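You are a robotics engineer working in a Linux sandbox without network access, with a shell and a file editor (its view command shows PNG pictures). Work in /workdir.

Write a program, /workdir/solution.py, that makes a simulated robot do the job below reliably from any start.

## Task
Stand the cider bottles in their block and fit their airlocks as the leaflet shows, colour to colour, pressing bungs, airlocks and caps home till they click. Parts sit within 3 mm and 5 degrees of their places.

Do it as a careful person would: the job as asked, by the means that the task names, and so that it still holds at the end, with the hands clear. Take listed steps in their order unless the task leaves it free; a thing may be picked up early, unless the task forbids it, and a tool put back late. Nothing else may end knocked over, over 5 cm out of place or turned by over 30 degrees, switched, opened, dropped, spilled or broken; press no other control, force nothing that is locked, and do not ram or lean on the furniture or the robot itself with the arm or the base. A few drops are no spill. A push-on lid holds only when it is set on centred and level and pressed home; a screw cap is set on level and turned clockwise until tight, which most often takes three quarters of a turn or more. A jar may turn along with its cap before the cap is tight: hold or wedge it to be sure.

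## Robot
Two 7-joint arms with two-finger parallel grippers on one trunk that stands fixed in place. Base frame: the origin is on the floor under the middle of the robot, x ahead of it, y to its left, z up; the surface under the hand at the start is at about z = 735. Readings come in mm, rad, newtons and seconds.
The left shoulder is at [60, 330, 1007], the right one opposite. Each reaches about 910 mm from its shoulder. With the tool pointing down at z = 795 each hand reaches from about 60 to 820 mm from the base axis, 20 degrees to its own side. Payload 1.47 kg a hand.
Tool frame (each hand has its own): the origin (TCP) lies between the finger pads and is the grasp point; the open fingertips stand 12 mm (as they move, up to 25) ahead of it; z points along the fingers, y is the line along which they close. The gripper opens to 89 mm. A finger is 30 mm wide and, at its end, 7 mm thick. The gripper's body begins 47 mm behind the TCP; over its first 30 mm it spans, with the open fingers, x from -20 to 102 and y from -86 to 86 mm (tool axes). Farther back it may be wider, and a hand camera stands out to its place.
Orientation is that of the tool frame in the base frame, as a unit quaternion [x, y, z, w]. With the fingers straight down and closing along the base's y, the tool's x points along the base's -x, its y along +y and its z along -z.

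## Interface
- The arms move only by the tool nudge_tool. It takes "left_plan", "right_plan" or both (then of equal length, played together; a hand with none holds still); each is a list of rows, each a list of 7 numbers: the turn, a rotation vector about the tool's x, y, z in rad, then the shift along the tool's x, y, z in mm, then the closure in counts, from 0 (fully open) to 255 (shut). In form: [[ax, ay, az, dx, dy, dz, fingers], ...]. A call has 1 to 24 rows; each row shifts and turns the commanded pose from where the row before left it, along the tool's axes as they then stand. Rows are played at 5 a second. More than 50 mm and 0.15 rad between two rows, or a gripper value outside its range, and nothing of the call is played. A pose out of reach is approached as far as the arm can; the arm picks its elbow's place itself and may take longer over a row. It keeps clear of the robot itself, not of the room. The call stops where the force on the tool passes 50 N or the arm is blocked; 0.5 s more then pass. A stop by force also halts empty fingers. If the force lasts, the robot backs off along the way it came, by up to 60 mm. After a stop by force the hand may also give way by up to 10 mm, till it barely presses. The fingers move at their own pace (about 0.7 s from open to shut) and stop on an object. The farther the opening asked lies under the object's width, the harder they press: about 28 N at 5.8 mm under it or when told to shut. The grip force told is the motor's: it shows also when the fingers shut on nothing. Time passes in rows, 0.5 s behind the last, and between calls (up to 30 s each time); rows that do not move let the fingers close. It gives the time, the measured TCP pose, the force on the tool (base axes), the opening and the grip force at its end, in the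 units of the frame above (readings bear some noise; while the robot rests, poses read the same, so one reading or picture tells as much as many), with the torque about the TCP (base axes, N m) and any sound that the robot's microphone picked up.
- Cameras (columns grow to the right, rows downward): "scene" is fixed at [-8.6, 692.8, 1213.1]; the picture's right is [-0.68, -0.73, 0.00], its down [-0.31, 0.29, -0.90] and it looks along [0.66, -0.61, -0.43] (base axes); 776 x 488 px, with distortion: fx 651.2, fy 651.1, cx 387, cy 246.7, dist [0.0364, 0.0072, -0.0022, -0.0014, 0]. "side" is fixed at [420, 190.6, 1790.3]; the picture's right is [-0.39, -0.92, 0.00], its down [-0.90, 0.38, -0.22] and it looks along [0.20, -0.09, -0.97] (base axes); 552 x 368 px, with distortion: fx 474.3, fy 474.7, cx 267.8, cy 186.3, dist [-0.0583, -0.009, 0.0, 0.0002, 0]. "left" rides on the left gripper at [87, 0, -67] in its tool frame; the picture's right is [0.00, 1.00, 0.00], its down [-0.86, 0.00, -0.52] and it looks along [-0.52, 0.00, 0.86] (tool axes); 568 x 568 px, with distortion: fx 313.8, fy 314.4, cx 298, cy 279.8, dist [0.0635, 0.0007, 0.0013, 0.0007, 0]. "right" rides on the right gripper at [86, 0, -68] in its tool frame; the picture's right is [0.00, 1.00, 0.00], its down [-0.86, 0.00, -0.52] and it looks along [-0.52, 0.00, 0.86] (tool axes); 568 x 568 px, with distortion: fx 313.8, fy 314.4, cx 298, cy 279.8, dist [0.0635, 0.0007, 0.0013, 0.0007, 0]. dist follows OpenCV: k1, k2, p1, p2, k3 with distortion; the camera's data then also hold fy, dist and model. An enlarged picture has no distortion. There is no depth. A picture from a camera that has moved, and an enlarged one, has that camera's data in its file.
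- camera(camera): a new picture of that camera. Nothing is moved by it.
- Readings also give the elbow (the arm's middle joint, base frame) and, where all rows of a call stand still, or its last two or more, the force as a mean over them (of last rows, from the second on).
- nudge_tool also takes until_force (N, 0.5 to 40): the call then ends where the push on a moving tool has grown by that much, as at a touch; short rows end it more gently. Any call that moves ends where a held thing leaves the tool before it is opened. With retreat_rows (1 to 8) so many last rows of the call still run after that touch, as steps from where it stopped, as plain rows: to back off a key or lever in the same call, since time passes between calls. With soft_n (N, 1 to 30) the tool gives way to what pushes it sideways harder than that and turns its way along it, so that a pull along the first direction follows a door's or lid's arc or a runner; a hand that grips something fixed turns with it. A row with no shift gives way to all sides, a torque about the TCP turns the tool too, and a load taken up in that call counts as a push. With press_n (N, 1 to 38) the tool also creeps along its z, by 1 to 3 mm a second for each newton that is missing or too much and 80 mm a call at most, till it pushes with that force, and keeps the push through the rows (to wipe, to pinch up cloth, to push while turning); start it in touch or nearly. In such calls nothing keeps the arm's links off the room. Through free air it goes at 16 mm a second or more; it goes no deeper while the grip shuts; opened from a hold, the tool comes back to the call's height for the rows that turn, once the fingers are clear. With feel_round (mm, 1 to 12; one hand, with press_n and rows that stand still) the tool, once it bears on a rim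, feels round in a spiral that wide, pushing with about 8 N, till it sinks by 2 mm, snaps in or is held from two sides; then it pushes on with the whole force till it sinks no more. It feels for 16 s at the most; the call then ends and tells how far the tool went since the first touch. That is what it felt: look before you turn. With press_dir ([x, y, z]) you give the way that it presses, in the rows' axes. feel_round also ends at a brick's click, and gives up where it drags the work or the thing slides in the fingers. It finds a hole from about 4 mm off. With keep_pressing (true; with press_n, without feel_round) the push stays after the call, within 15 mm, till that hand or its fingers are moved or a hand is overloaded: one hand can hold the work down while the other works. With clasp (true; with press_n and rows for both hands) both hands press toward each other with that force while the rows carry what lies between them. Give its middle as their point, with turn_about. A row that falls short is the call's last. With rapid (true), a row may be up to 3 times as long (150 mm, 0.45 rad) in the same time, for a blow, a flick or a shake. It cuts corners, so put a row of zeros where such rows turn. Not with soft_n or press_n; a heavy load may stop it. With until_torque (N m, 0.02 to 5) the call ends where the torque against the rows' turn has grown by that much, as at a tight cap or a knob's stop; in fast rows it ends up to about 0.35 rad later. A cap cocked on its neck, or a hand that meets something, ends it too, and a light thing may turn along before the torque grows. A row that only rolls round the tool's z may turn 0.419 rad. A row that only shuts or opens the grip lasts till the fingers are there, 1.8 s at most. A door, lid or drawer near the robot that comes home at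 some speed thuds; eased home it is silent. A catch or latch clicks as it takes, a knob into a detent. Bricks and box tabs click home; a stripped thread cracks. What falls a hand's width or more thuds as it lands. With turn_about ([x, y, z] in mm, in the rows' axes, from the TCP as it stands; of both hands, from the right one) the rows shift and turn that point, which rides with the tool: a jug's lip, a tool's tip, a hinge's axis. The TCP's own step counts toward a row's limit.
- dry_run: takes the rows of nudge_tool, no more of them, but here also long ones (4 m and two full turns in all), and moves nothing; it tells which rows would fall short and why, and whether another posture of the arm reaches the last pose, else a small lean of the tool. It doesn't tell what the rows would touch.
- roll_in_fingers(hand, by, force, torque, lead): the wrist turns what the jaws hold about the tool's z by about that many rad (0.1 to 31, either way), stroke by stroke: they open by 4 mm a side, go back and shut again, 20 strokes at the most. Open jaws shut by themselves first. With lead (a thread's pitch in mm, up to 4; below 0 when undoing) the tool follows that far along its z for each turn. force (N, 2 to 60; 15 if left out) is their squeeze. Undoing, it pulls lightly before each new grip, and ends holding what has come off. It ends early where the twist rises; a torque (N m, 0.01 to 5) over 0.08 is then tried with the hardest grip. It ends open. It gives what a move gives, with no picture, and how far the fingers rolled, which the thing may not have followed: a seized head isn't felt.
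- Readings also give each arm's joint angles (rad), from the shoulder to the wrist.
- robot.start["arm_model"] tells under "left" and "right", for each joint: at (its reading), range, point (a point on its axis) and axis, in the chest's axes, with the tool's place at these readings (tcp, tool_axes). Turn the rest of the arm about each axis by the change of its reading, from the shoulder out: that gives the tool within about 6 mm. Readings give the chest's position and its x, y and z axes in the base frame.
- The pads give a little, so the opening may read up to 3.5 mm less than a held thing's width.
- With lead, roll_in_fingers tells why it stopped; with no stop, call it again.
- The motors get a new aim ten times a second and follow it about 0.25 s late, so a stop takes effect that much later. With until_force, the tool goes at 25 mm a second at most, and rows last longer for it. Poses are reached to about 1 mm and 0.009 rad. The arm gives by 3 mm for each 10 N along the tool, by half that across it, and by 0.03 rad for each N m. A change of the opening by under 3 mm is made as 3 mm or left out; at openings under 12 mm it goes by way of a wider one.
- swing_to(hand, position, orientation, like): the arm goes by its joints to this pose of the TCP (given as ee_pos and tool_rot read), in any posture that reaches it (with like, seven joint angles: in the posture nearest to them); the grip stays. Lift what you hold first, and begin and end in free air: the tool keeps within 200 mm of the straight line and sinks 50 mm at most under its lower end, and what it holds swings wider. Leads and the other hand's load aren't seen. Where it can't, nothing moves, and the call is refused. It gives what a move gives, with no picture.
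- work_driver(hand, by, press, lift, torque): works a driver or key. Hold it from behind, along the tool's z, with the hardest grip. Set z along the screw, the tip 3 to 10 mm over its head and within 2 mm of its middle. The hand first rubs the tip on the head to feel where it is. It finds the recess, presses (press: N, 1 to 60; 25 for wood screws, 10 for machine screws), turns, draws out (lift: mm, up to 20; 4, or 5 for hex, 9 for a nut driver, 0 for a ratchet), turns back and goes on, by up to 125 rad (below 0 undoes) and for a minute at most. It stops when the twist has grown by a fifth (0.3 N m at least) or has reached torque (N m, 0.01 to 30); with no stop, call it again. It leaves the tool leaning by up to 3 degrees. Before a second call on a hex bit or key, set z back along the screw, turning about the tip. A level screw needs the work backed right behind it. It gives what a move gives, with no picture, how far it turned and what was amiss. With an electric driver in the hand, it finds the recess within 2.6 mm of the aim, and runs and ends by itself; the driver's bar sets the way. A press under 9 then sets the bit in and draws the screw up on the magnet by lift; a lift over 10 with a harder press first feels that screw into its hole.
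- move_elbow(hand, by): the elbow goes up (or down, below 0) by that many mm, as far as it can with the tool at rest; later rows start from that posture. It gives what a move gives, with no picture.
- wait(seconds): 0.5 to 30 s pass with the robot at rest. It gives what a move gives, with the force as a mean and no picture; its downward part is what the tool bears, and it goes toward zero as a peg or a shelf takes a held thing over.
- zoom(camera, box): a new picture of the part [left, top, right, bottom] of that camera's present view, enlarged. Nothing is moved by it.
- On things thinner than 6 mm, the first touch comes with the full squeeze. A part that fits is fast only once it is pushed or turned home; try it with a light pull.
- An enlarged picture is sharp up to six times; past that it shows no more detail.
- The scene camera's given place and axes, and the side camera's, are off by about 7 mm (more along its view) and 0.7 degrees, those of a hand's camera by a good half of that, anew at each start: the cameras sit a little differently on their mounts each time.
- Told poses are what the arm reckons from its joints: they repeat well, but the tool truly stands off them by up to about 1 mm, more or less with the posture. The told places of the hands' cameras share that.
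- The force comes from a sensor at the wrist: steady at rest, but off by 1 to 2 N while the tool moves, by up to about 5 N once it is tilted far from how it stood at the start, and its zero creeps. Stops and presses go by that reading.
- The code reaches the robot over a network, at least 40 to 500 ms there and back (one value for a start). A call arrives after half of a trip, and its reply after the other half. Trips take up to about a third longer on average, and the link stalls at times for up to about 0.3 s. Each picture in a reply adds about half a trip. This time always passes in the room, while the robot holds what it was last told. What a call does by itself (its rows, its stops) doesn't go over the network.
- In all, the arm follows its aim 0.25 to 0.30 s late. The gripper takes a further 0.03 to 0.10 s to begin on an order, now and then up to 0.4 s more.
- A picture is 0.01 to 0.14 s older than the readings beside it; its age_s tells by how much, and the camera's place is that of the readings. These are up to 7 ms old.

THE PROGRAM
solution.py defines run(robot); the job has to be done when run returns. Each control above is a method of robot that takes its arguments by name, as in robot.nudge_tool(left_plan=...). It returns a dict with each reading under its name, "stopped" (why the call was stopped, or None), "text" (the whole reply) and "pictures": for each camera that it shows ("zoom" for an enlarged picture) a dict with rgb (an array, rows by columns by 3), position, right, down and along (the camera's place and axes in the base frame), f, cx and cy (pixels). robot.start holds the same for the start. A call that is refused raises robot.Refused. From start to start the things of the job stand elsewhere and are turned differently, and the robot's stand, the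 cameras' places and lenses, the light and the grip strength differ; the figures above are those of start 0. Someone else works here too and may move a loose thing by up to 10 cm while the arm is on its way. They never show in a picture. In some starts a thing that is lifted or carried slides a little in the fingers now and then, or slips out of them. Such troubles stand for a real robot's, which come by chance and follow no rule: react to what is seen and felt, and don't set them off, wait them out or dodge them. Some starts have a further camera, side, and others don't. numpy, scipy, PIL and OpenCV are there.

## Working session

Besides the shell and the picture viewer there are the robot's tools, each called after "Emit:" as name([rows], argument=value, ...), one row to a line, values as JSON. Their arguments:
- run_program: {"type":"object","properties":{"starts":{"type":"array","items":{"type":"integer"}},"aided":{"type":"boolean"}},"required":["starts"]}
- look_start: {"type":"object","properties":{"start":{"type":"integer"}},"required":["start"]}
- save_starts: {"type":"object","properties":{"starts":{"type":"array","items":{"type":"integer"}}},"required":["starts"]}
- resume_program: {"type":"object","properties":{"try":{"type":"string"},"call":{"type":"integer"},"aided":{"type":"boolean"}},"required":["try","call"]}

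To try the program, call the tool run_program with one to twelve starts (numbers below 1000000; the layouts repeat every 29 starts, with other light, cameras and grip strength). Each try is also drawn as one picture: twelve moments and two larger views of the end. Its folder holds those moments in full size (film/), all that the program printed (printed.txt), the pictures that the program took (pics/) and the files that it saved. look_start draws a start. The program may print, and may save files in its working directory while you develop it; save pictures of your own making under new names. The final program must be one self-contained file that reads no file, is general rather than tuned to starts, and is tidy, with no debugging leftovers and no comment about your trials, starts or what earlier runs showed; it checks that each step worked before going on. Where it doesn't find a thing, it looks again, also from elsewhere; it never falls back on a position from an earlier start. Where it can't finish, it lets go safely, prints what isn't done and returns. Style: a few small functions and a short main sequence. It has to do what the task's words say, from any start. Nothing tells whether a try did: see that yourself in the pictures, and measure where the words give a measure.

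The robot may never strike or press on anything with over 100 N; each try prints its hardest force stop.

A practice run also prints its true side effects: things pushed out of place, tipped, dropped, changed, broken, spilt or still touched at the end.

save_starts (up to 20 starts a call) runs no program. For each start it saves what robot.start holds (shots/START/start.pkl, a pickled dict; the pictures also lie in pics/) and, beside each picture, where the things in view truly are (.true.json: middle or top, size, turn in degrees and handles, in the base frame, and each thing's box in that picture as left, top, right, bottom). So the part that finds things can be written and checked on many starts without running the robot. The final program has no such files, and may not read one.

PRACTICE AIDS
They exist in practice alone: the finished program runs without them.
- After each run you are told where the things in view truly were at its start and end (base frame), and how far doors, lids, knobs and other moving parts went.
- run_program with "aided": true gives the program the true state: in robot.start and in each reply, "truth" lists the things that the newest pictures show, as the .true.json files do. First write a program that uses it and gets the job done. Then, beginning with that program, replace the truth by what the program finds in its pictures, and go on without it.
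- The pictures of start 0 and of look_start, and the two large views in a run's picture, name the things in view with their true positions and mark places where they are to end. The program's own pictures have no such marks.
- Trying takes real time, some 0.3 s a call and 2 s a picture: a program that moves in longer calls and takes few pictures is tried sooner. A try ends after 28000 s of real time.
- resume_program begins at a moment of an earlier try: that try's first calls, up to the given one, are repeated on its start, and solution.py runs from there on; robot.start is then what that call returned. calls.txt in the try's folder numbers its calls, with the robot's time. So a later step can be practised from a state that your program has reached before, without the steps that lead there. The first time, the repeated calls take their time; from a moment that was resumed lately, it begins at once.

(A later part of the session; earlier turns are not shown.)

View /workdir/ends045.png

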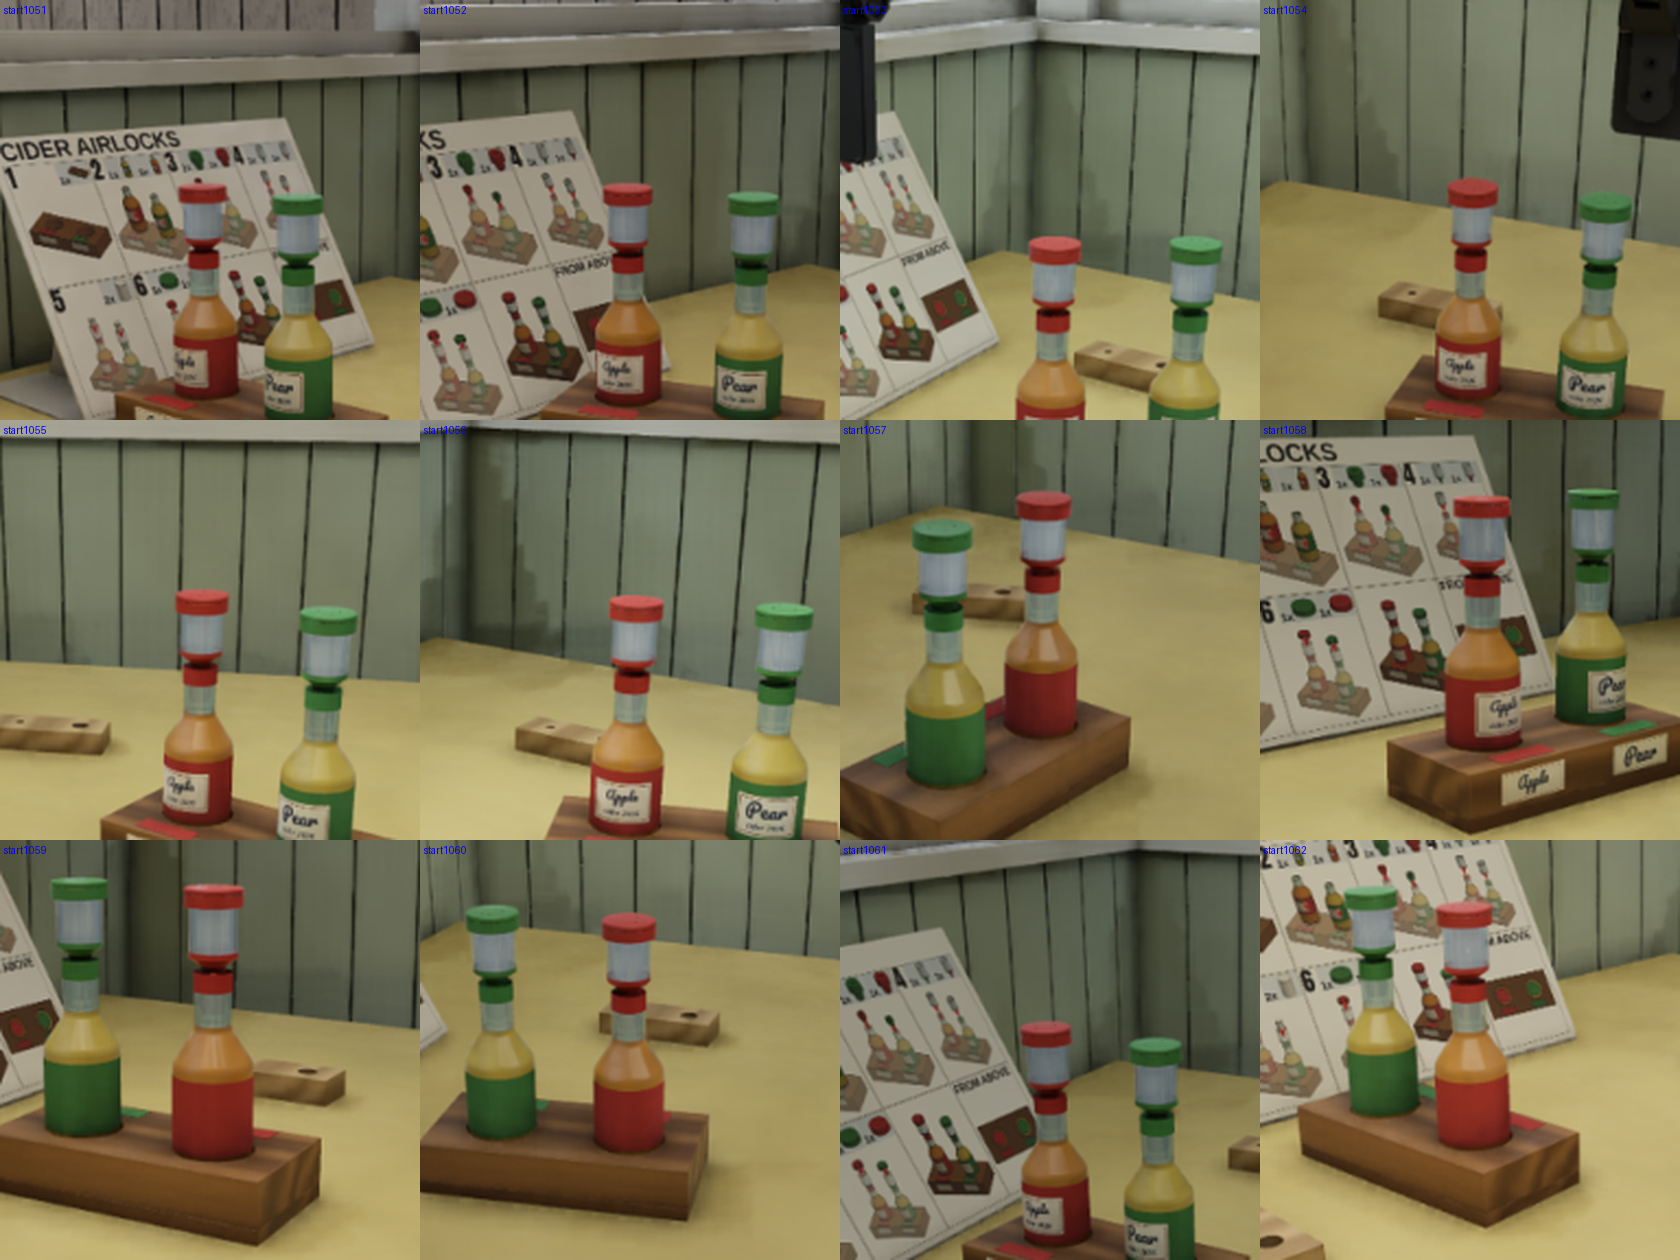

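```bash
cd /workdir; sed -n 1150,1460p solution.py
```

```text
            travel(arm, tool_pose((x, y * arm.side, z), *np.radians([azimuth * arm.side, tilt])), things)
        except Trouble:
            continue
        if not camera.fingers:
            camera.see_fingers()
        if arm.width > 2:
            arm.open_to(0)
        views.append(camera.look())
    block = fresh and find('block', '', views, [])
    if block:
        camera.calibrate([(view, block.shape) for view in views], block.pose)
    return views


# The share of its outline that a close look has to show of a thing.
LEAST_SHARE = {'block': 0.3, 'bottle': 0.27, 'bung': 0.38, 'airlock': 0.33, 'float': 0.4, 'cap': 0.35}


def sight_lines(eye, points):
    """Points along the lines from the eye to just short of these points."""
    return (eye + np.linspace(0.15, 0.9, 30)[:, None, None] * (points - eye)).swapaxes(0, 1)


def locate(arm, thing, things, spread, point=None, radius=None):
    """Corrects the thing's pose by a close look at it, or at this point of it; returns the view."""
    point = thing.middle if point is None else point
    view = arm.camera.look(point, radius or norm(np.ptp(thing.points, axis=0)) / 2 + 15)
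    if arm.load:
        arm.load.pose = arm.load_pose
    points = apply(thing.pose, thing.points[::7])
    for other in things:
        lines = sight_lines(view.eye, points[other.distance(points) > 2])
        if other is not thing and np.any(other.distance(lines) < 0):
            view.hide(other.shape, other.pose, 8)
    sunk = thing.kind == 'bottle' and support_height(thing.middle, things) > thing.pose[2, 3] + 25
    shape = thing.shape[1:] if sunk else thing.shape
    pose, share = refine(thing, [view], spread, shape=shape)
    if share < 1.5 * LEAST_SHARE[thing.kind]:
        starts = [thing.at(shifted(thing.pose, offset)) for offset in lathe((0, 2.2 * spread[0]))[::5]]
        fits = [refine(start, [view], spread, shape=shape) for start in starts]
        pose, share = max([(pose, share), *fits], key=lambda fit: fit[1])
    if share < LEAST_SHARE[thing.kind]:
        raise Trouble(f'the {thing} is not where it was expected')
    thing.pose = pose
    return view


def is_turned_over(part, view):
    """Whether the end of the part that faces the camera is open where it should be closed, or the reverse."""
    lower_end = (view.eye - part.middle) @ part.pose[:3, 2] < 0
    opened = part.at(part.pose) if lower_end else part.turned_over()
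    opened.pose, _ = refine(opened, [view], (1, 1, 1, 0, 0, 0), (2, 1), shape=part.shape[-2:-1])
    _, share = refine(opened, [view], (0.1, 0.1, 0.1, 0, 0, 0), (1,), shape=part.shape[-1:])
    return (share > 0.33) != lower_end


def inspect(arm, part, things):
    """Corrects a loose part's pose by a close look; tells whether it is the way round that it was thought."""
    axis = part.pose[:3, 2].copy()
    try:
        view = locate(arm, part, things, table_play(part, 1))
    except Trouble:
        if part.kind not in CUPS:
            raise
        part.pose = part.turned_over().pose
        view = locate(arm, part, things, table_play(part, 1))
    if part.kind in CUPS and is_turned_over(part, view):
        part.pose = part.turned_over().pose
    return axis @ part.pose[:3, 2] > 0


def check_grip(arm):
    """Checks that the hand holds its load, and sees how the load sits between the fingers."""
    part, width = arm.load, PINCH[arm.load.kind].width
    if not (0.6 if part.kind == 'bung' else 0.8) * width < arm.width < width + 4:
        raise Trouble(f'the {part} is not properly in the hand')
    part.pose = arm.load_pose
    take = arm.camera.look if part.kind == 'bottle' else arm.camera.shoot
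    view = take(part.middle, norm(np.ptp(part.points, axis=0)) / 2 + 8)
    shape = part.shape
    if part.kind == 'bung':
        across = unit(arm.grasp[:3, 1] * [1, 1, 0])
        squash = min(arm.width / width, 1) - 1
        shape = [(material, points + squash * np.outer(points @ across, across)) for material, points in shape]
    pinch = arm.pose @ frame((0, 0, fingertip(arm.width) - 8))
    play, share = np.array([3, 0.6, 3, 0.015, 0.09, 0.015]), -1
    for shift, scale, reach in ((0, 1, 10), (0, 1, 3), (-3, 1, 3), (3, 1, 3), (0, 2.5, 24)):
        fit = refine(part.at(part.pose @ frame(shift * UP)), [view], scale * play, (reach, reach / 2.5 + 1, 2, 1),
                     pinch, shape)
        if fit[1] > share + 0.03 * scale:
            pose, share = fit
    if share < LEAST_SHARE[part.kind]:
        raise Trouble(f'the {part} cannot be made out in the hand')
    arm.grasp = inv(pose) @ arm.pose


# Half of the angle that a bottle's label spans, and the heights of the label and of the sleeve above it.
LABEL_ANGLE, LABEL_HEIGHTS, SLEEVE_HEIGHTS = 0.84, np.arange(47, 77), np.arange(81, 87)
# Tool poses from which the camera sees a label that faces along the bottle's x.
LABEL_LOOKOUTS = np.array([tool_pose((170, 0, 115), np.pi, 0.96), tool_pose((130, 0, 110), np.pi, 0.87),
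                           tool_pose((70, 0, 200), 0, -0.45)])


def label_heading(bottle, view):
    """The way that a standing bottle's label faces; away from the camera if none of it shows."""
    angles = circle(720)
    outward = np.column_stack([np.cos(angles), np.sin(angles), np.zeros_like(angles)])
    ring = bottle.pose[:3, 3] + 29.3 * outward
    on_label, on_sleeve = (np.mean(view.labels_at(view.project(ring + heights[:, None, None] * UP))
                                   == LABELS[bottle.colour], 0) for heights in (LABEL_HEIGHTS, SLEEVE_HEIGHTS))
    shown = (on_sleeve > 0.5) & (np.sum(unit((view.eye - ring) * (1, 1, 0)) * outward, 1) > 0.3)
    if shown.mean() < 0.25:
        raise Trouble(f'the sleeve of the {bottle} cannot be made out')
    merits = (np.abs(wrap(angles[:, None] - angles)) < LABEL_ANGLE) @ (shown * (1 - 2 * on_label))
    return heading(np.exp(merits - merits.max()) @ outward)


# ---------------------------------------------------------------- the bench

COLOURS = ('red', 'green')
# The leaflet's steps: each part, what takes it, that thing's height and the depth to which the part goes in.
STEPS = {'bottle': ('block', 46, 34), 'bung': ('bottle', 150, 16), 'airlock': ('bung', 30, 20),
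         'float': ('airlock', 75, 41), 'cap': ('airlock', 75, 9)}
FLOAT_FALL = 19
SOUGHT = [('bottle', 'red'), ('bottle', 'green'), ('holder', ''), ('holder', ''),
          *itertools.product(('airlock', 'cap', 'bung'), COLOURS), ('float', ''), ('float', '')]


class Bench:
    """What is known of the table: the block, the parts fitted on it, the loose things and the leaflet."""

    def __init__(self, arms):
        self.arms, self.block, self.doubted = arms, None, None
        self.fitted, self.unclicked, self.faced = {}, [], []
        self.others = [Thing('clutter', '', frame((300, 0, TABLE)))]

    @property
    def things(self):
        return [thing for thing in (self.block, *self.fitted.values(), *self.others) if thing]

    def stack(self, colour):
        return [part for (_, side), part in self.fitted.items() if side == colour]

    def socket(self, kind, colour):
        return self.fitted.get((STEPS[kind][0], colour), self.block)

    def mouth(self, kind, colour):
        """The middle of the opening that takes this part."""
        hole = HOLES[colour] if kind == 'bottle' else 0
        return apply(self.socket(kind, colour).pose, hole + STEPS[kind][1] * UP)

    def seat(self, kind, colour):
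        return frame(self.mouth(kind, colour) - STEPS[kind][2] * UP)

    def release(self, kind, colour):
        """Where the hand lets go of the part: a float falls the last of the way."""
        return shifted(self.seat(kind, colour), FLOAT_FALL * (kind == 'float') * UP)

    def loose(self, kind, colour):
        """The part for this side; of the floats, the nearer one."""
        parts = [part for part in self.others if part.kind == kind and part.colour in (colour, '')]
        if not parts:
            raise Trouble(f'no {colour} {kind} is to be seen')
        return min(parts, key=lambda part: norm(part.middle - self.mouth(kind, colour)))

    def enter(self, part, colour):
        part.pose = self.seat(part.kind, colour)
        self.others.remove(part)
        self.fitted[part.kind, colour] = part

    def confirm(self, arm, thing, *how):
        """Locates a thing of the assembly; if it is not in its place, the next survey seeks it on the table."""
        self.doubted = thing
        view = locate(arm, thing, *how)
        self.doubted = None
        return view

    def survey(self, thorough):
        """Finds everything anew, with a second round of views if asked or if something is not well seen."""
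        views = []
        for lookouts in (LOOKOUTS, MORE_LOOKOUTS):
            views += [view for arm in self.arms for view in tour(arm, lookouts, self.things)]
            if self.read([view.copy() for view in views]) and not thorough:
                break
        self.doubted = None
        if not self.block:
            raise Trouble('the block is not to be seen')

    def read(self, views):
        """Takes the things' poses from the views; tells whether all were found, and the loose parts seen whole."""
        block, leaflet = find('block', '', views, []), find_leaflet(views)
        if not block:
            return False
        for part in self.fitted.values():
            part.pose = block.pose @ inv(self.block.pose) @ part.pose
        self.block, self.others = block, [leaflet] if leaflet else []
        for thing in self.things:
            explain(thing, views)
        missing = list(SOUGHT)
        for part in self.fitted.values():
            missing.remove((part.kind, part.colour))
        for kind, colour in list(missing):
            thing = find(kind, colour, views, self.things)
            if thing:
                missing.remove((kind, colour))
                self.others.append(thing)
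                explain(thing, views)
        for place, part in list(self.fitted.items()):
            fallen = part is self.doubted and find(part.kind, part.colour, views, self.things)
            if fallen:
                del self.fitted[place]
                self.others.append(fallen)
        return leaflet and not missing and all(is_shown(part, views) for part in self.others if part.kind in STEPS)


# ---------------------------------------------------------------- handling parts

GENTLE, FIRM = (8, 11, 14, 17, 20), (24, 28, 33, 38)
# The parts that click, with the opening at which the fingertips bear on their tops.
TAMP_OPENING = {'bung': 8, 'airlock': 27, 'cap': 10}
# How far a fitted part may be shifted and turned from where it is thought to be.
IN_PLACE = (2, 2, 0.7, 0, 0, 0)


def let_go(arm, things=()):
    """Opens the fingers by stages, so that they do not flick the load, and draws back."""
    width = arm.width
    for opening in (width - 2.4, width + 0.8, max(opening_at(arm.pose, arm.load, things), width + min(SLACKS))):
        arm.open_to(opening)
    arm.load = None
    arm.slide(arm.aim @ BACK)


def set_down(arm, things):
    """Lowers the load straight down till it bears, and lets go."""
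    part = arm.load
    if arm.width > 5:
        arm.slide(lowered(part, arm.load_pose, TABLE - 6) @ arm.grasp, step=3, until_force=4)
    part.pose = at_rest(part, arm.load_pose)
    let_go(arm, things)


def close_on(arm, part, grasp, things):
    """Goes the last of the way to the part, makes sure that it is still there and shuts the fingers."""
    arm.slide(part.pose @ grasp @ BACK)
    if not arm.slide(part.pose @ grasp, until_force=8):
        raise Trouble(f'the hand met something on its way to the {part}')
    locate(arm, part, things, table_play(part, 1))
    if norm((arm.pose - part.pose @ grasp)[:2, 3]) > 3:
        arm.slide(part.pose @ grasp, step=3, until_force=8)
    error, opening = inv(arm.pose) @ part.pose @ grasp, arm.width
    arm.open_to(0)
    if arm.width < 5:
        arm.open_to(opening)
        raise Trouble(f'the fingers missed the {part}')
    arm.load, arm.grasp = part, grasp @ inv(frame(error[:3, 3] * (1, 0, 1), turn_of(error) * (0, 1, 0)))


def take_hold(move, part, things):
    """Goes to the part and grips it; gives False if a close look shows it the other way round."""
    arm, part.pose = move.arm, move.tool @ inv(move.grasp)
    park(arm.other, things)
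    arm.open_to(opening_at(move.tool, part, things))
    arm.shunned.append(move.tool)
    travel(arm, move.tool @ BACK, things, move.joints)
    if not inspect(arm, part, things):
        return False
    try:
        close_on(arm, part, move.grasp, things)
    except Trouble:
        arm.slide(move.tool @ BACK)
        raise
    return True


def pick(move, part, things):
    """Takes hold of the part and lifts it; tells whether it did."""
    arm = move.arm
    if not take_hold(move, part, things):
        return False
    try:
        arm.slide(shifted(arm.aim, LIFT))
        check_grip(arm)
    except Trouble:
        set_down(arm, things)
        raise
    arm.shunned.pop()
    return True


def best_reach(arm, poses, things, supports=()):
    """The easiest of these poses for the load, spun as suits the arm, and the arm's posture there."""
    move = cheapest(Reaches(arm, arm.load, shifted(pose, 3 * UP), things, supports, arm.grasp[None]).best()
                    for pose in poses)
    if move.cost == np.inf:
        raise Trouble(f'the {arm.load} cannot be set down as it is held')
    return shifted(move.tool, -3 * UP) @ inv(arm.grasp), move.joints


def line_up(arm, pose, height, joints, things):
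    """Brings the load this high over the pose, with a last look at how it is held."""
    travel(arm, shifted(pose @ arm.grasp, LIFT), things, joints)
    arm.slide(shifted(pose @ arm.grasp, height * UP))
    check_grip(arm)
    arm.slide(shifted(pose @ arm.grasp, height * UP), step=5)


def put_down(arm, poses, things):
    pose, joints = best_reach(arm, poses, things)
    line_up(arm, pose, 10, joints, things)
    set_down(arm, things)
```

```bash
cd /workdir; sed -n 1460,1760p solution.py
```

```text
    set_down(arm, things)


def vantage(arm, tool, joints, mouth, things):
    """A pose and posture near these from which the camera sees the mouth past the hand and its load."""
    eye, poses = arm.camera.mount[:3, 3], [shifted(tool, LIFT)]
    pitches = (0,) if arm.load.kind == 'bottle' else (0, -0.3, 0.3, -0.6, 0.6)
    for pitch, angle, distance in itertools.product(pitches, (0.05, 0.2, 0.35, 0.5), (180, 230, 280, 340)):
        turned = tool @ frame(turn=(0, pitch, 0))
        target = apply(turned, eye + distance * np.array([-np.sin(angle), 0, np.cos(angle)]))
        poses.append(shifted(turned, mouth - target))
    poses = np.array(poses)
    postures, reached = arm.chain.approach(poses, np.tile(joints, (len(poses), 1)))
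    balls = arm.balls(postures, poses)
    others = [thing for thing in things if thing is not arm.load]
    usable = reached & (gap(others, balls) > 15) & (table_gap(balls) > 15) & (room_gap(balls, arm.other) > 10)
    rim = mouth + lathe((2, PINCH[arm.load.kind].width / 2 + 8))
    merits = -0.1 * norm(postures - joints, axis=1)
    for index, pose in enumerate(poses):
        lines = sight_lines(apply(pose, eye), rim)
        seen = np.all([thing.distance(lines).min(1) > 1 for thing in (arm.load.at(pose @ inv(arm.grasp)), *others)], 0)
        sight = mouth - apply(pose, eye)
        ahead = unit(sight) @ pose[:3, 2] > 0.6
        merits[index] += 2 * seen.mean() * ahead - 0.6 * unit(sight)[2] - 0.002 * norm(sight)
    best = np.argmax(np.where(usable, merits, -np.inf))
    return poses[best], postures[best]


def push_down(arm, force, **options):
    """Pushes straight down with this force; gives the reply."""
    reply = arm.play([np.zeros(6)] * 8, press_n=force, press_dir=(-arm.pose[2, :3]).tolist(), **options)
    arm.aim = arm.pose
    return reply


def press(arm, forces):
    """Presses ever harder; tells whether there was a click."""
    height = arm.pose[2, 3]
    for force in forces:
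        reply = push_down(arm, force, soft_n=2)
        if 'snap' in (reply.get('heard') or ''):
            return True
        if reply['stopped'] or arm.pose[2, 3] < height - 8:
            break
    return False


def tamp(arms, part, things):
    """Presses a part that sits in its socket home with the fingertips; tells whether it clicked."""
    opening = TAMP_OPENING[part.kind]
    touches = np.array([tool_pose((part.height + 3.5) * UP, 0, tilt)
                        @ frame((12.3 * np.sign(tilt), 0, 3.5 - fingertip(opening)))
                        for tilt in np.radians(range(-60, 61, 15))])
    move = cheapest(Reaches(arm, part, part.pose, things, grasps=touches).best() for arm in arms)
    if move.cost == np.inf:
        raise Trouble(f'no hand can get at the top of the {part}')
    arm, touch = move.arm, inv(part.pose) @ move.tool
    park(arm.other, things)
    arm.open_to(opening)
    travel(arm, shifted(move.tool, LIFT), things, move.joints)
    locate(arm, part, things, (2, 2, 1, 0, 0, 0))
    arm.slide(shifted(part.pose @ touch, 25 * UP))
    clicked = not arm.slide(shifted(part.pose @ touch, -6 * UP), step=3, until_force=4) and press(arm, GENTLE + FIRM)
    arm.slide(shifted(arm.aim, LIFT))
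    return clicked


def clear_of_rim(arm, pose, socket):
    """The load's pose, raised till the fingers can open without rubbing on the socket."""
    while gap([socket], carried(pose @ arm.grasp, hand_balls(arm.width))) < 4.5:
        pose = shifted(pose, 0.5 * UP)
    return pose


def aim_at_socket(arm, colour, bench):
    """Looks at the load's socket and lines the load up over it; gives the pose at which to let go."""
    kind, things = arm.load.kind, bench.things
    pose, joints = best_reach(arm, [bench.release(kind, colour)], things, bench.stack(colour))
    lookout, posture = vantage(arm, pose @ arm.grasp, joints, bench.mouth(kind, colour), things)
    travel(arm, lookout, things, posture)
    spread, radius = ((4, 4, 0.7, 0, 0, 0.02), 110) if kind == 'bottle' else ((4, 4, 0.7, 0.012, 0.012, 0), 45)
    bench.confirm(arm, bench.socket(kind, colour), things, spread, bench.mouth(kind, colour), radius)
    pose[:3, 3] = bench.release(kind, colour)[:3, 3]
    line_up(arm, pose, bench.mouth(kind, colour)[2] - pose[2, 3] + 10, joints, things)
    return clear_of_rim(arm, pose, bench.socket(kind, colour)) if kind == 'float' else pose


def is_seen_at(arm, seat):
    """Whether a look at the load shows it upright at its seat."""
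    with suppress(Trouble):
        check_grip(arm)
        return norm((arm.load_pose - seat)[:3, 3]) < 4.5 and angle_between(arm.load_pose[:3, 2], UP) < 0.07
    return False


def is_stuck(arm, free_force):
    """Draws the load up a little; if the bottle's weight comes along, sets it back and says so."""
    start = arm.pose
    arm.slide(shifted(arm.aim, 15 * UP), step=3)
    stuck = arm.read('force')[2] < free_force - 1.2
    if stuck:
        arm.slide(start, step=3, until_force=8)
    return stuck


def insert(arm, colour, bench):
    """Brings the load into its socket, by sight and then also by feel; tells whether it clicked."""
    kind = arm.load.kind
    for attempt in range(3):
        pose = aim_at_socket(arm, colour, bench)
        free_force = arm.read('force')[2]
        arm.slide(shifted(pose @ arm.grasp, (0 if kind == 'float' else -6) * UP), step=3, until_force=4)
        if attempt and kind != 'float' and arm.load_pose[2, 3] > pose[2, 3] + 4.5:
            push_down(arm, 10, feel_round=4)
        entered = arm.width > 5 and arm.load_pose[2, 3] < pose[2, 3] + 4.5
        if kind in TAMP_OPENING:
            if entered and press(arm, GENTLE):
                return True
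            if entered and is_seen_at(arm, pose) or is_stuck(arm, free_force):
                return press(arm, FIRM)
        elif entered:
            return False
        arm.slide(shifted(pose @ arm.grasp, LIFT))
        check_grip(arm)
    raise Trouble(f'the {arm.load} will not go in')


def fetch(kind, colour, bench):
    """Gets a part into a hand that can fit it, by way of better spots on the table where need be."""
    part = bench.loose(kind, colour)
    for _ in range(6):
        move = plan_move(bench.arms, part, bench.release(kind, colour), bench.things, bench.stack(colour))
        if pick(move, part, bench.things):
            if move.spot is None:
                return move.arm
            put_down(move.arm, [move.spot], bench.things)
    raise Trouble(f'the {part} cannot be brought into a useful grip')


def fit(kind, colour, bench):
    """Fits one part, sees that it sits in its place and presses it till it has clicked."""
    if (kind, colour) not in bench.fitted:
        if kind != 'bottle' and (STEPS[kind][0], colour) not in bench.fitted:
            fit(STEPS[kind][0], colour, bench)
        arm = fetch(kind, colour, bench)
        part = arm.load
        if not insert(arm, colour, bench) and kind in TAMP_OPENING:
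            bench.unclicked.append(part)
        let_go(arm)
        bench.enter(part, colour)
        bench.confirm(arm, part, [], IN_PLACE)
    part = bench.fitted[kind, colour]
    if part in bench.unclicked and tamp(bench.arms, part, bench.things):
        bench.unclicked.remove(part)


def make_room(kind, bench):
    """Moves loose parts aside that would be hard to get at once the parts of this kind are fitted."""
    coming = [Thing(kind, colour, bench.seat(kind, colour)) for colour in COLOURS]
    for part in [thing for thing in bench.others if thing.kind in STEPS]:
        cost = direct_move(bench.arms, part, part.pose, None, bench.things + coming).cost
        if cost > 5 and cost > direct_move(bench.arms, part, part.pose, None, bench.things).cost + 2:
            move = relay_move(bench.arms, part, None, bench.things, coming=coming)
            if move.cost < np.inf and pick(move, part, bench.things):
                put_down(move.arm, [move.spot], bench.things)


# ---------------------------------------------------------------- turning the labels to the front

# How high a bottle hangs while it is turned, and how far the arm gives under it.
HOVER, SAG = 3.5 * UP, 1.4 * UP


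def label_error(bottle, bench):
    """Looks from the block's front at a bottle in it; gives the turn that would bring its label there."""
    front, things = heading(-bench.block.pose[:3, 1]), bench.things
    facing = frame(bottle.pose[:3, 3], front * UP)
    move = cheapest(Reaches(arm, bottle, facing, things, grasps=LABEL_LOOKOUTS).best(8 * wrap(SPINS) ** 2)
                    for arm in bench.arms)
    if move.cost == np.inf:
        raise Trouble(f'no camera can get a view of the label of the {bottle}')
    park(move.arm.other, things)
    travel(move.arm, move.tool, things, move.joints)
    return wrap(front - label_heading(bottle, bench.confirm(move.arm, bottle, things, IN_PLACE)))


def centre(arm, colour, bench):
    """Shifts the bottle that hangs in its hole to the hole's middle, seeing both from where the hand is."""
    bottle, mouth = arm.load, bench.mouth('bottle', colour)
    locate(arm, bench.block, bench.things, (2, 2, 0, 0, 0, 0.02), mouth, 110)
    wanted = shifted(bench.seat('bottle', colour), HOVER)
    seen, _ = refine(bottle.at(wanted), [arm.camera.look(mouth, 80)], (2, 2, 0, 0, 0, 0), (4, 2, 1),
                     shape=bottle.shape[1:3])
    arm.slide(shifted(arm.aim, np.clip((wanted - seen)[:3, 3], -2, 2)))


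def twist(colour, angle, bench):
    """Raises a bottle a little in its hole, turns it by as much of the angle as one grip allows and sets it back."""
    bottle, things = bench.fitted['bottle', colour], bench.things
    move, stages = plan_turn(bench.arms, bottle, angle, things)
    arm = move.arm
    take_hold(move, bottle, things)
    neck, start = frame(apply(arm.load_pose, bottle.height * UP)), shifted(arm.aim, HOVER + SAG)
    with suppress(Trouble):
        if all(arm.slide(neck @ yawed(stage) @ inv(neck) @ start) for stage in (0, *stages)):
            arm.shunned.pop()
            centre(arm, colour, bench)
    arm.slide(shifted(arm.aim, -3 * HOVER), step=3, until_force=4)
    let_go(arm, things)
    bottle.pose = bench.seat('bottle', colour)


def face_front(colour, bench):
    """Turns a bottle in its hole till its label is seen to face the block's front."""
    fit('bottle', colour, bench)
    bottle = bench.fitted['bottle', colour]
    for _ in range(10):
        error = label_error(bottle, bench)
        bottle.pose = bench.seat('bottle', colour)
        if abs(error) < 0.03:
            bench.faced.append(bottle)
            return
        twist(colour, error, bench)


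# ---------------------------------------------------------------- the job

TRIES = 20


def free_hands(bench):
    """Puts down whatever a hand still holds: at a free spot or, failing that, where the hand is.

    A hand that has lost its load rises straight up, since the load may stand right beside it.
    """
    for arm in bench.arms:
        if arm.load and arm.width > 5:
            with suppress(Trouble):
                spots = free_spots(arm.load, bench.things)
                put_down(arm, [pose for spot in spots for pose in put_poses(arm.load, spot)], bench.things)
        if arm.load and arm.width > 5:
            set_down(arm, bench.things)
        elif arm.load:
            arm.slide(shifted(arm.aim, 2 * LIFT))
        arm.load = None


def persist(bench, step, *arguments):
    """Does a step; after trouble, frees the hands, looks at everything again and tries anew."""
    for attempt in range(TRIES):
        try:
            free_hands(bench)
            if attempt or not bench.block:
                bench.survey(thorough=attempt > 1)
            return step(*arguments, bench)
        except Trouble as trouble:
            print(f'Trouble: {trouble}.')
    raise Trouble('too many tries')


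def fit_both(kind, bench):
    for colour in COLOURS:
        persist(bench, make_room, kind)
        persist(bench, fit, kind, colour)


def finish(bench):
    """Takes the hands clear, empty, and tells what is not done."""
    with suppress(Trouble):
        free_hands(bench)
    for arm in bench.arms:
        with suppress(Trouble):
            park(arm, bench.things)
    for kind, colour in itertools.product(STEPS, COLOURS):
        if (kind, colour) not in bench.fitted:
            print(f'Not done: the {kind} of the {colour} side is not fitted.')
        elif bench.fitted[kind, colour] in bench.unclicked:
            print(f'Not sure: the {colour} {kind} was pressed hard, but no click was heard.')
        elif kind == 'bottle' and bench.fitted[kind, colour] not in bench.faced:
            print(f'Not done: the label of the {colour} bottle does not face the front.')


def run(robot):
    readings = dict(robot.start)
    left, right = Arm(robot, 'left', readings), Arm(robot, 'right', readings)
    left.other, right.other = right, left
    bench = Bench([left, right])
    with suppress(Trouble):
        fit_both('bottle', bench)
        for colour in COLOURS:
            with suppress(Trouble):
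                persist(bench, face_front, colour)
        for kind in ('bung', 'airlock', 'float', 'cap'):
            fit_both(kind, bench)
    finish(bench)
```

```bash
cd /workdir; ls runs/045_start1053; head -c 1500 runs/045_start1053/calls.txt; for d in runs/045_*; do echo $d $(grep -ci click $d/calls.txt) $(grep -ci thud $d/calls.txt) $(grep -ci stop $d/calls.txt); done
```

```text
calls.txt
film
film.png
pics
printed.txt
solution.py
1 2.4 s swing_to
2 4.7 s swing_to
3 6.7 s swing_to
4 8.7 s swing_to
5 10.5 s swing_to
6 11.6 s nudge_tool
7 11.8 s zoom
8 13.8 s nudge_tool
9 14.0 s zoom
10 14.6 s camera
11 16.8 s swing_to
12 17.0 s camera
13 19.8 s swing_to
14 21.6 s swing_to
15 21.9 s camera
16 24.9 s swing_to
17 25.2 s camera
18 27.8 s swing_to
19 29.6 s swing_to
20 31.9 s swing_to
21 32.9 s nudge_tool
22 33.1 s zoom
23 34.9 s nudge_tool
24 35.1 s zoom
25 35.6 s camera
26 37.8 s swing_to
27 38.0 s camera
28 40.8 s swing_to
29 42.6 s swing_to
30 42.8 s camera
31 45.9 s swing_to
32 46.2 s camera
33 68.0 s nudge_tool
34 71.2 s swing_to
35 71.5 s zoom
36 72.7 s nudge_tool
37 75.8 s nudge_tool
38 76.1 s zoom
39 77.4 s nudge_tool
40 79.0 s nudge_tool
41 79.3 s zoom
42 82.2 s swing_to
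43 84.0 s swing_to
44 84.3 s zoom
45 85.9 s swing_to
46 87.0 s nudge_tool
47 87.3 s zoom
48 88.6 s nudge_tool
49 92.9 s nudge_tool
50 94.5 s nudge_tool
51 96.0 s nudge_tool
52 97.9 s nudge_tool
53 99.7 s nudge_tool
54 100.0 s zoom
55 103.3 s nudge_tool
56 104.5 s swing_to
57 106.9 s swing_to
58 108.8 s swing_to
59 109.1 s zoom
60 111.0 s nudge_tool
61 114.2 s nudge_tool
62 114.5 s zoom
63 115.9 s nudge_tool
64 117.5 s nudge_tool
65 117.7 s zoom
66 120.8 s swing_to
67 121.1 s zoom
68 123.4 s swing_to
69 124.4 s nudge_tool
70 124.6 s zoom
71 125.9 s nudge_tool
72 130.1 s nudge_tool
73 131.1 s nudge_tool
74 132.7 s nudge_tool
75 133.8 s nudge_tool
76 136.4 s nudge_tool
77 136.7 s zoom
78 138.1 s swing_to
79 139.8 s swing_to
80 141.0 sruns/045_start1051 0 0 0
runs/045_start1052 0 0 0
runs/045_start1053 0 0 0
runs/045_start1054 0 0 0
runs/045_start1055 0 0 0
runs/045_start1056 0 0 0
runs/045_start1057 0 0 0
runs/045_start1058 0 0 0
runs/045_start1059 0 0 0
runs/045_start1060 0 0 0
runs/045_start1061 0 0 0
runs/045_start1062 0 0 0
```

```bash
cd /workdir; cat dev/mkd.sh; cat dev/xb.py; ls dev; for s in 1053 1056 1058; do echo $s; grep camera runs/045_start$s/calls.txt | tr '\n' ';'; echo; done; ls runs/045_start1053/pics | grep png | tr '\n' ' '
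```

```text
#!/bin/bash
# dev build: all modules plus logging hook
cd /workdir; (for m in src/*.py; do cat $m; echo; echo; done; cat dev/hook.py "$@") > solution.py; python3 -m py_compile solution.py
_fit_both=fit_both
def fit_both(kind,bench):
    if kind=='bottle': _fit_both(kind,bench)
def face_front(colour,bench): bench.faced.append(bench.fitted['bottle',colour])
def finish(bench): pass
base.py
blk.npy
c_vision_old.py
cal.pkl
cal2.pkl
col.py
col2.py
col3.py
e1.py
e2.py
e3.py
ends.py
fake.py
final_v1.py
final_v2.py
final_v3.py
final_v4.py
fo.py
fo2.py
grid.py
hook.py
kin0.py
lay.py
layouts.pkl
lb1.py
lb2.py
leaflets.pkl
lf.py
lg.sh
mk.sh
mkd.sh
mkf.sh
mkr.sh
of1.py
of2.py
of3.py
of4.py
of5.py
off.py
off10.py
off2.py
off3.py
off4.py
off5.py
off6.py
off7.py
off8.py
off9.py
q1.py
q2.py
q3.py
q4.py
q5.py
rel.py
rs.py
score.py
shape.py
shape2.py
shape3.py
src_bak1
src_bak2
src_bak3
src_v1
src_v2
t1.py
truth.py
v.py
v1.py
v2.py
v3.py
v4.py
v5.py
v6.py
vis0.py
w.py
w1.py
w10.py
w2.py
w3.py
w4.py
w5.py
w6.py
w7.py
w8.py
w9.py
x1.py
x2.py
x3.py
x4.py
x5.py
x6.py
x7.py
xb.py
xf.py
xl.py
xr.py
y1.py
y10.py
y2.py
y3.py
y4.py
y5.py
y6.py
y7.py
y8.py
y9.py
z1.py
z2.py
z3.py
z4.py
1053
10 14.6 s camera;12 17.0 s camera;15 21.9 s camera;17 25.2 s camera;25 35.6 s camera;27 38.0 s camera;30 42.8 s camera;32 46.2 s camera;264 415.9 s camera;266 418.4 s camera;269 423.3 s camera;271 426.7 s camera;276 434.4 s camera;278 437.7 s camera;281 441.8 s camera;283 444.3 s camera;309 500.2 s camera;311 502.9 s camera;314 507.8 s camera;316 511.2 s camera;321 519.2 s camera;323 521.7 s camera;326 525.8 s camera;328 528.5 s camera;332 548.2 s camera;334 551.2 s camera;336 555.0 s camera;338 557.1 s camera;341 561.9 s camera;343 565.0 s camera;345 568.7 s camera;347 570.8 s camera;
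1056
10 12.9 s camera;12 15.3 s camera;15 19.0 s camera;17 21.2 s camera;25 30.7 s camera;27 33.0 s camera;30 36.6 s camera;32 38.8 s camera;212 312.6 s camera;214 314.8 s camera;217 318.7 s camera;219 321.0 s camera;224 328.3 s camera;226 331.2 s camera;229 334.9 s camera;231 337.1 s camera;235 343.0 s camera;237 345.0 s camera;239 347.5 s camera;241 349.2 s camera;244 353.8 s camera;246 356.4 s camera;248 359.1 s camera;250 360.8 s camera;
1058
10 15.1 s camera;12 17.8 s camera;15 21.8 s camera;17 24.4 s camera;25 35.2 s camera;27 37.9 s camera;30 42.8 s camera;32 46.2 s camera;325 543.9 s camera;327 546.5 s camera;330 550.6 s camera;332 553.4 s camera;337 561.5 s camera;339 564.2 s camera;342 569.2 s camera;344 572.7 s camera;
000_left.png 000_right.png 000_scene.png 000_side.png 008_zoom.png 011_zoom.png 012_left.png 014_left.png 018_left.png 021_left.png 027_zoom.png 029_zoom.png 030_right.png 033_right.png 036_right.png 039_right.png 043_zoom.png 047_zoom.png 050_zoom.png 054_zoom.png 057_zoom.png 067_zoom.png 074_zoom.png 077_zoom.png 081_zoom.png 084_zoom.png 087_zoom.png 095_zoom.png 100_zoom.png 106_zoom.png 109_zoom.png 127_zoom.png 128_zoom.png 143_zoom.png 148_zoom.png 152_zoom.png 159_zoom.png 160_zoom.png 173_zoom.png 175_zoom.png 184_zoom.png 187_zoom.png 204_zoom.png 205_zoom.png 216_zoom.png 221_zoom.png 224_zoom.png 233_zoom.png 234_zoom.png 246_zoom.png 252_zoom.png 256_zoom.png 259_zoom.png 264_zoom.png 268_zoom.png 276_zoom.png 283_zoom.png 292_zoom.png 295_zoom.png 302_left.png 305_left.png 308_left.png 310_left.png 315_right.png 317_right.png 321_right.png 323_right.png 327_zoom.png 331_zoom.png 334_zoom.png 340_zoom.png 351_left.png 353_left.png 356_left.png 358_left.png 364_right.png 366_right.png 369_right.png 371_right.png 376_left.png 378_left.png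 380_left.png 382_left.png 385_right.png 387_right.png 389_right.png 391_right.png 396_zoom.png 399_zoom.png 402_zoom.png 404_zoom.png 407_zoom.png 416_zoom.png 422_zoom.png 427_zoom.png 430_zoom.png 433_zoom.png 436_zoom.png 439_zoom.png 451_zoom.png 459_zoom.png 462_zoom.png 465_zoom.png 469_zoom.png 472_zoom.png 484_zoom.png 487_zoom.png 490_zoom.png 493_zoom.png 498_zoom.png 501_zoom.png 509_zoom.png 515_zoom.png 518_zoom.png 521_zoom.png 525_zoom.png 528_zoom.png 536_zoom.png 540_zoom.png 543_zoom.png 546_zoom.png 549_zoom.png 552_zoom.png 565_zoom.png 570_zoom.png 573_zoom.png 576_zoom.png 580_zoom.png 583_zoom.png 588_zoom.png 590_zoom.png 593_zoom.png 606_zoom.png 
```

```bash
cd /workdir; python3 - <<'P'
from PIL import Image, ImageDraw
import glob,os
def mont(files,out,w=300,cols=6):
    rows=(len(files)+cols-1)//cols
    m=Image.new('RGB',(w*cols,w*rows))
    for i,f in enumerate(files):
        im=Image.open(f).convert('RGB').resize((w,w)); ImageDraw.Draw(im).text((3,3),f.split('/')[1][-4:]+' '+os.path.basename(f),fill=(0,0,255)); m.paste(im,(w*(i%cols),w*(i//cols)))
    m.save(out)
fs=[f'runs/045_start1053/pics/{n}_zoom.png' for n in ('256','259','264','268','276','283','292','295','327','331','334','340')]
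for s in ('1056','1058'):
    a=sorted(glob.glob(f'runs/045_start{s}/pics/*.png'))
    k=[i for i,f in enumerate(a) if 'left' in f and int(os.path.basename(f)[:3])>60][0]
    fs+=a[k-6:k]
mont(fs,'m.png')
P
```

```text
(no output)
```

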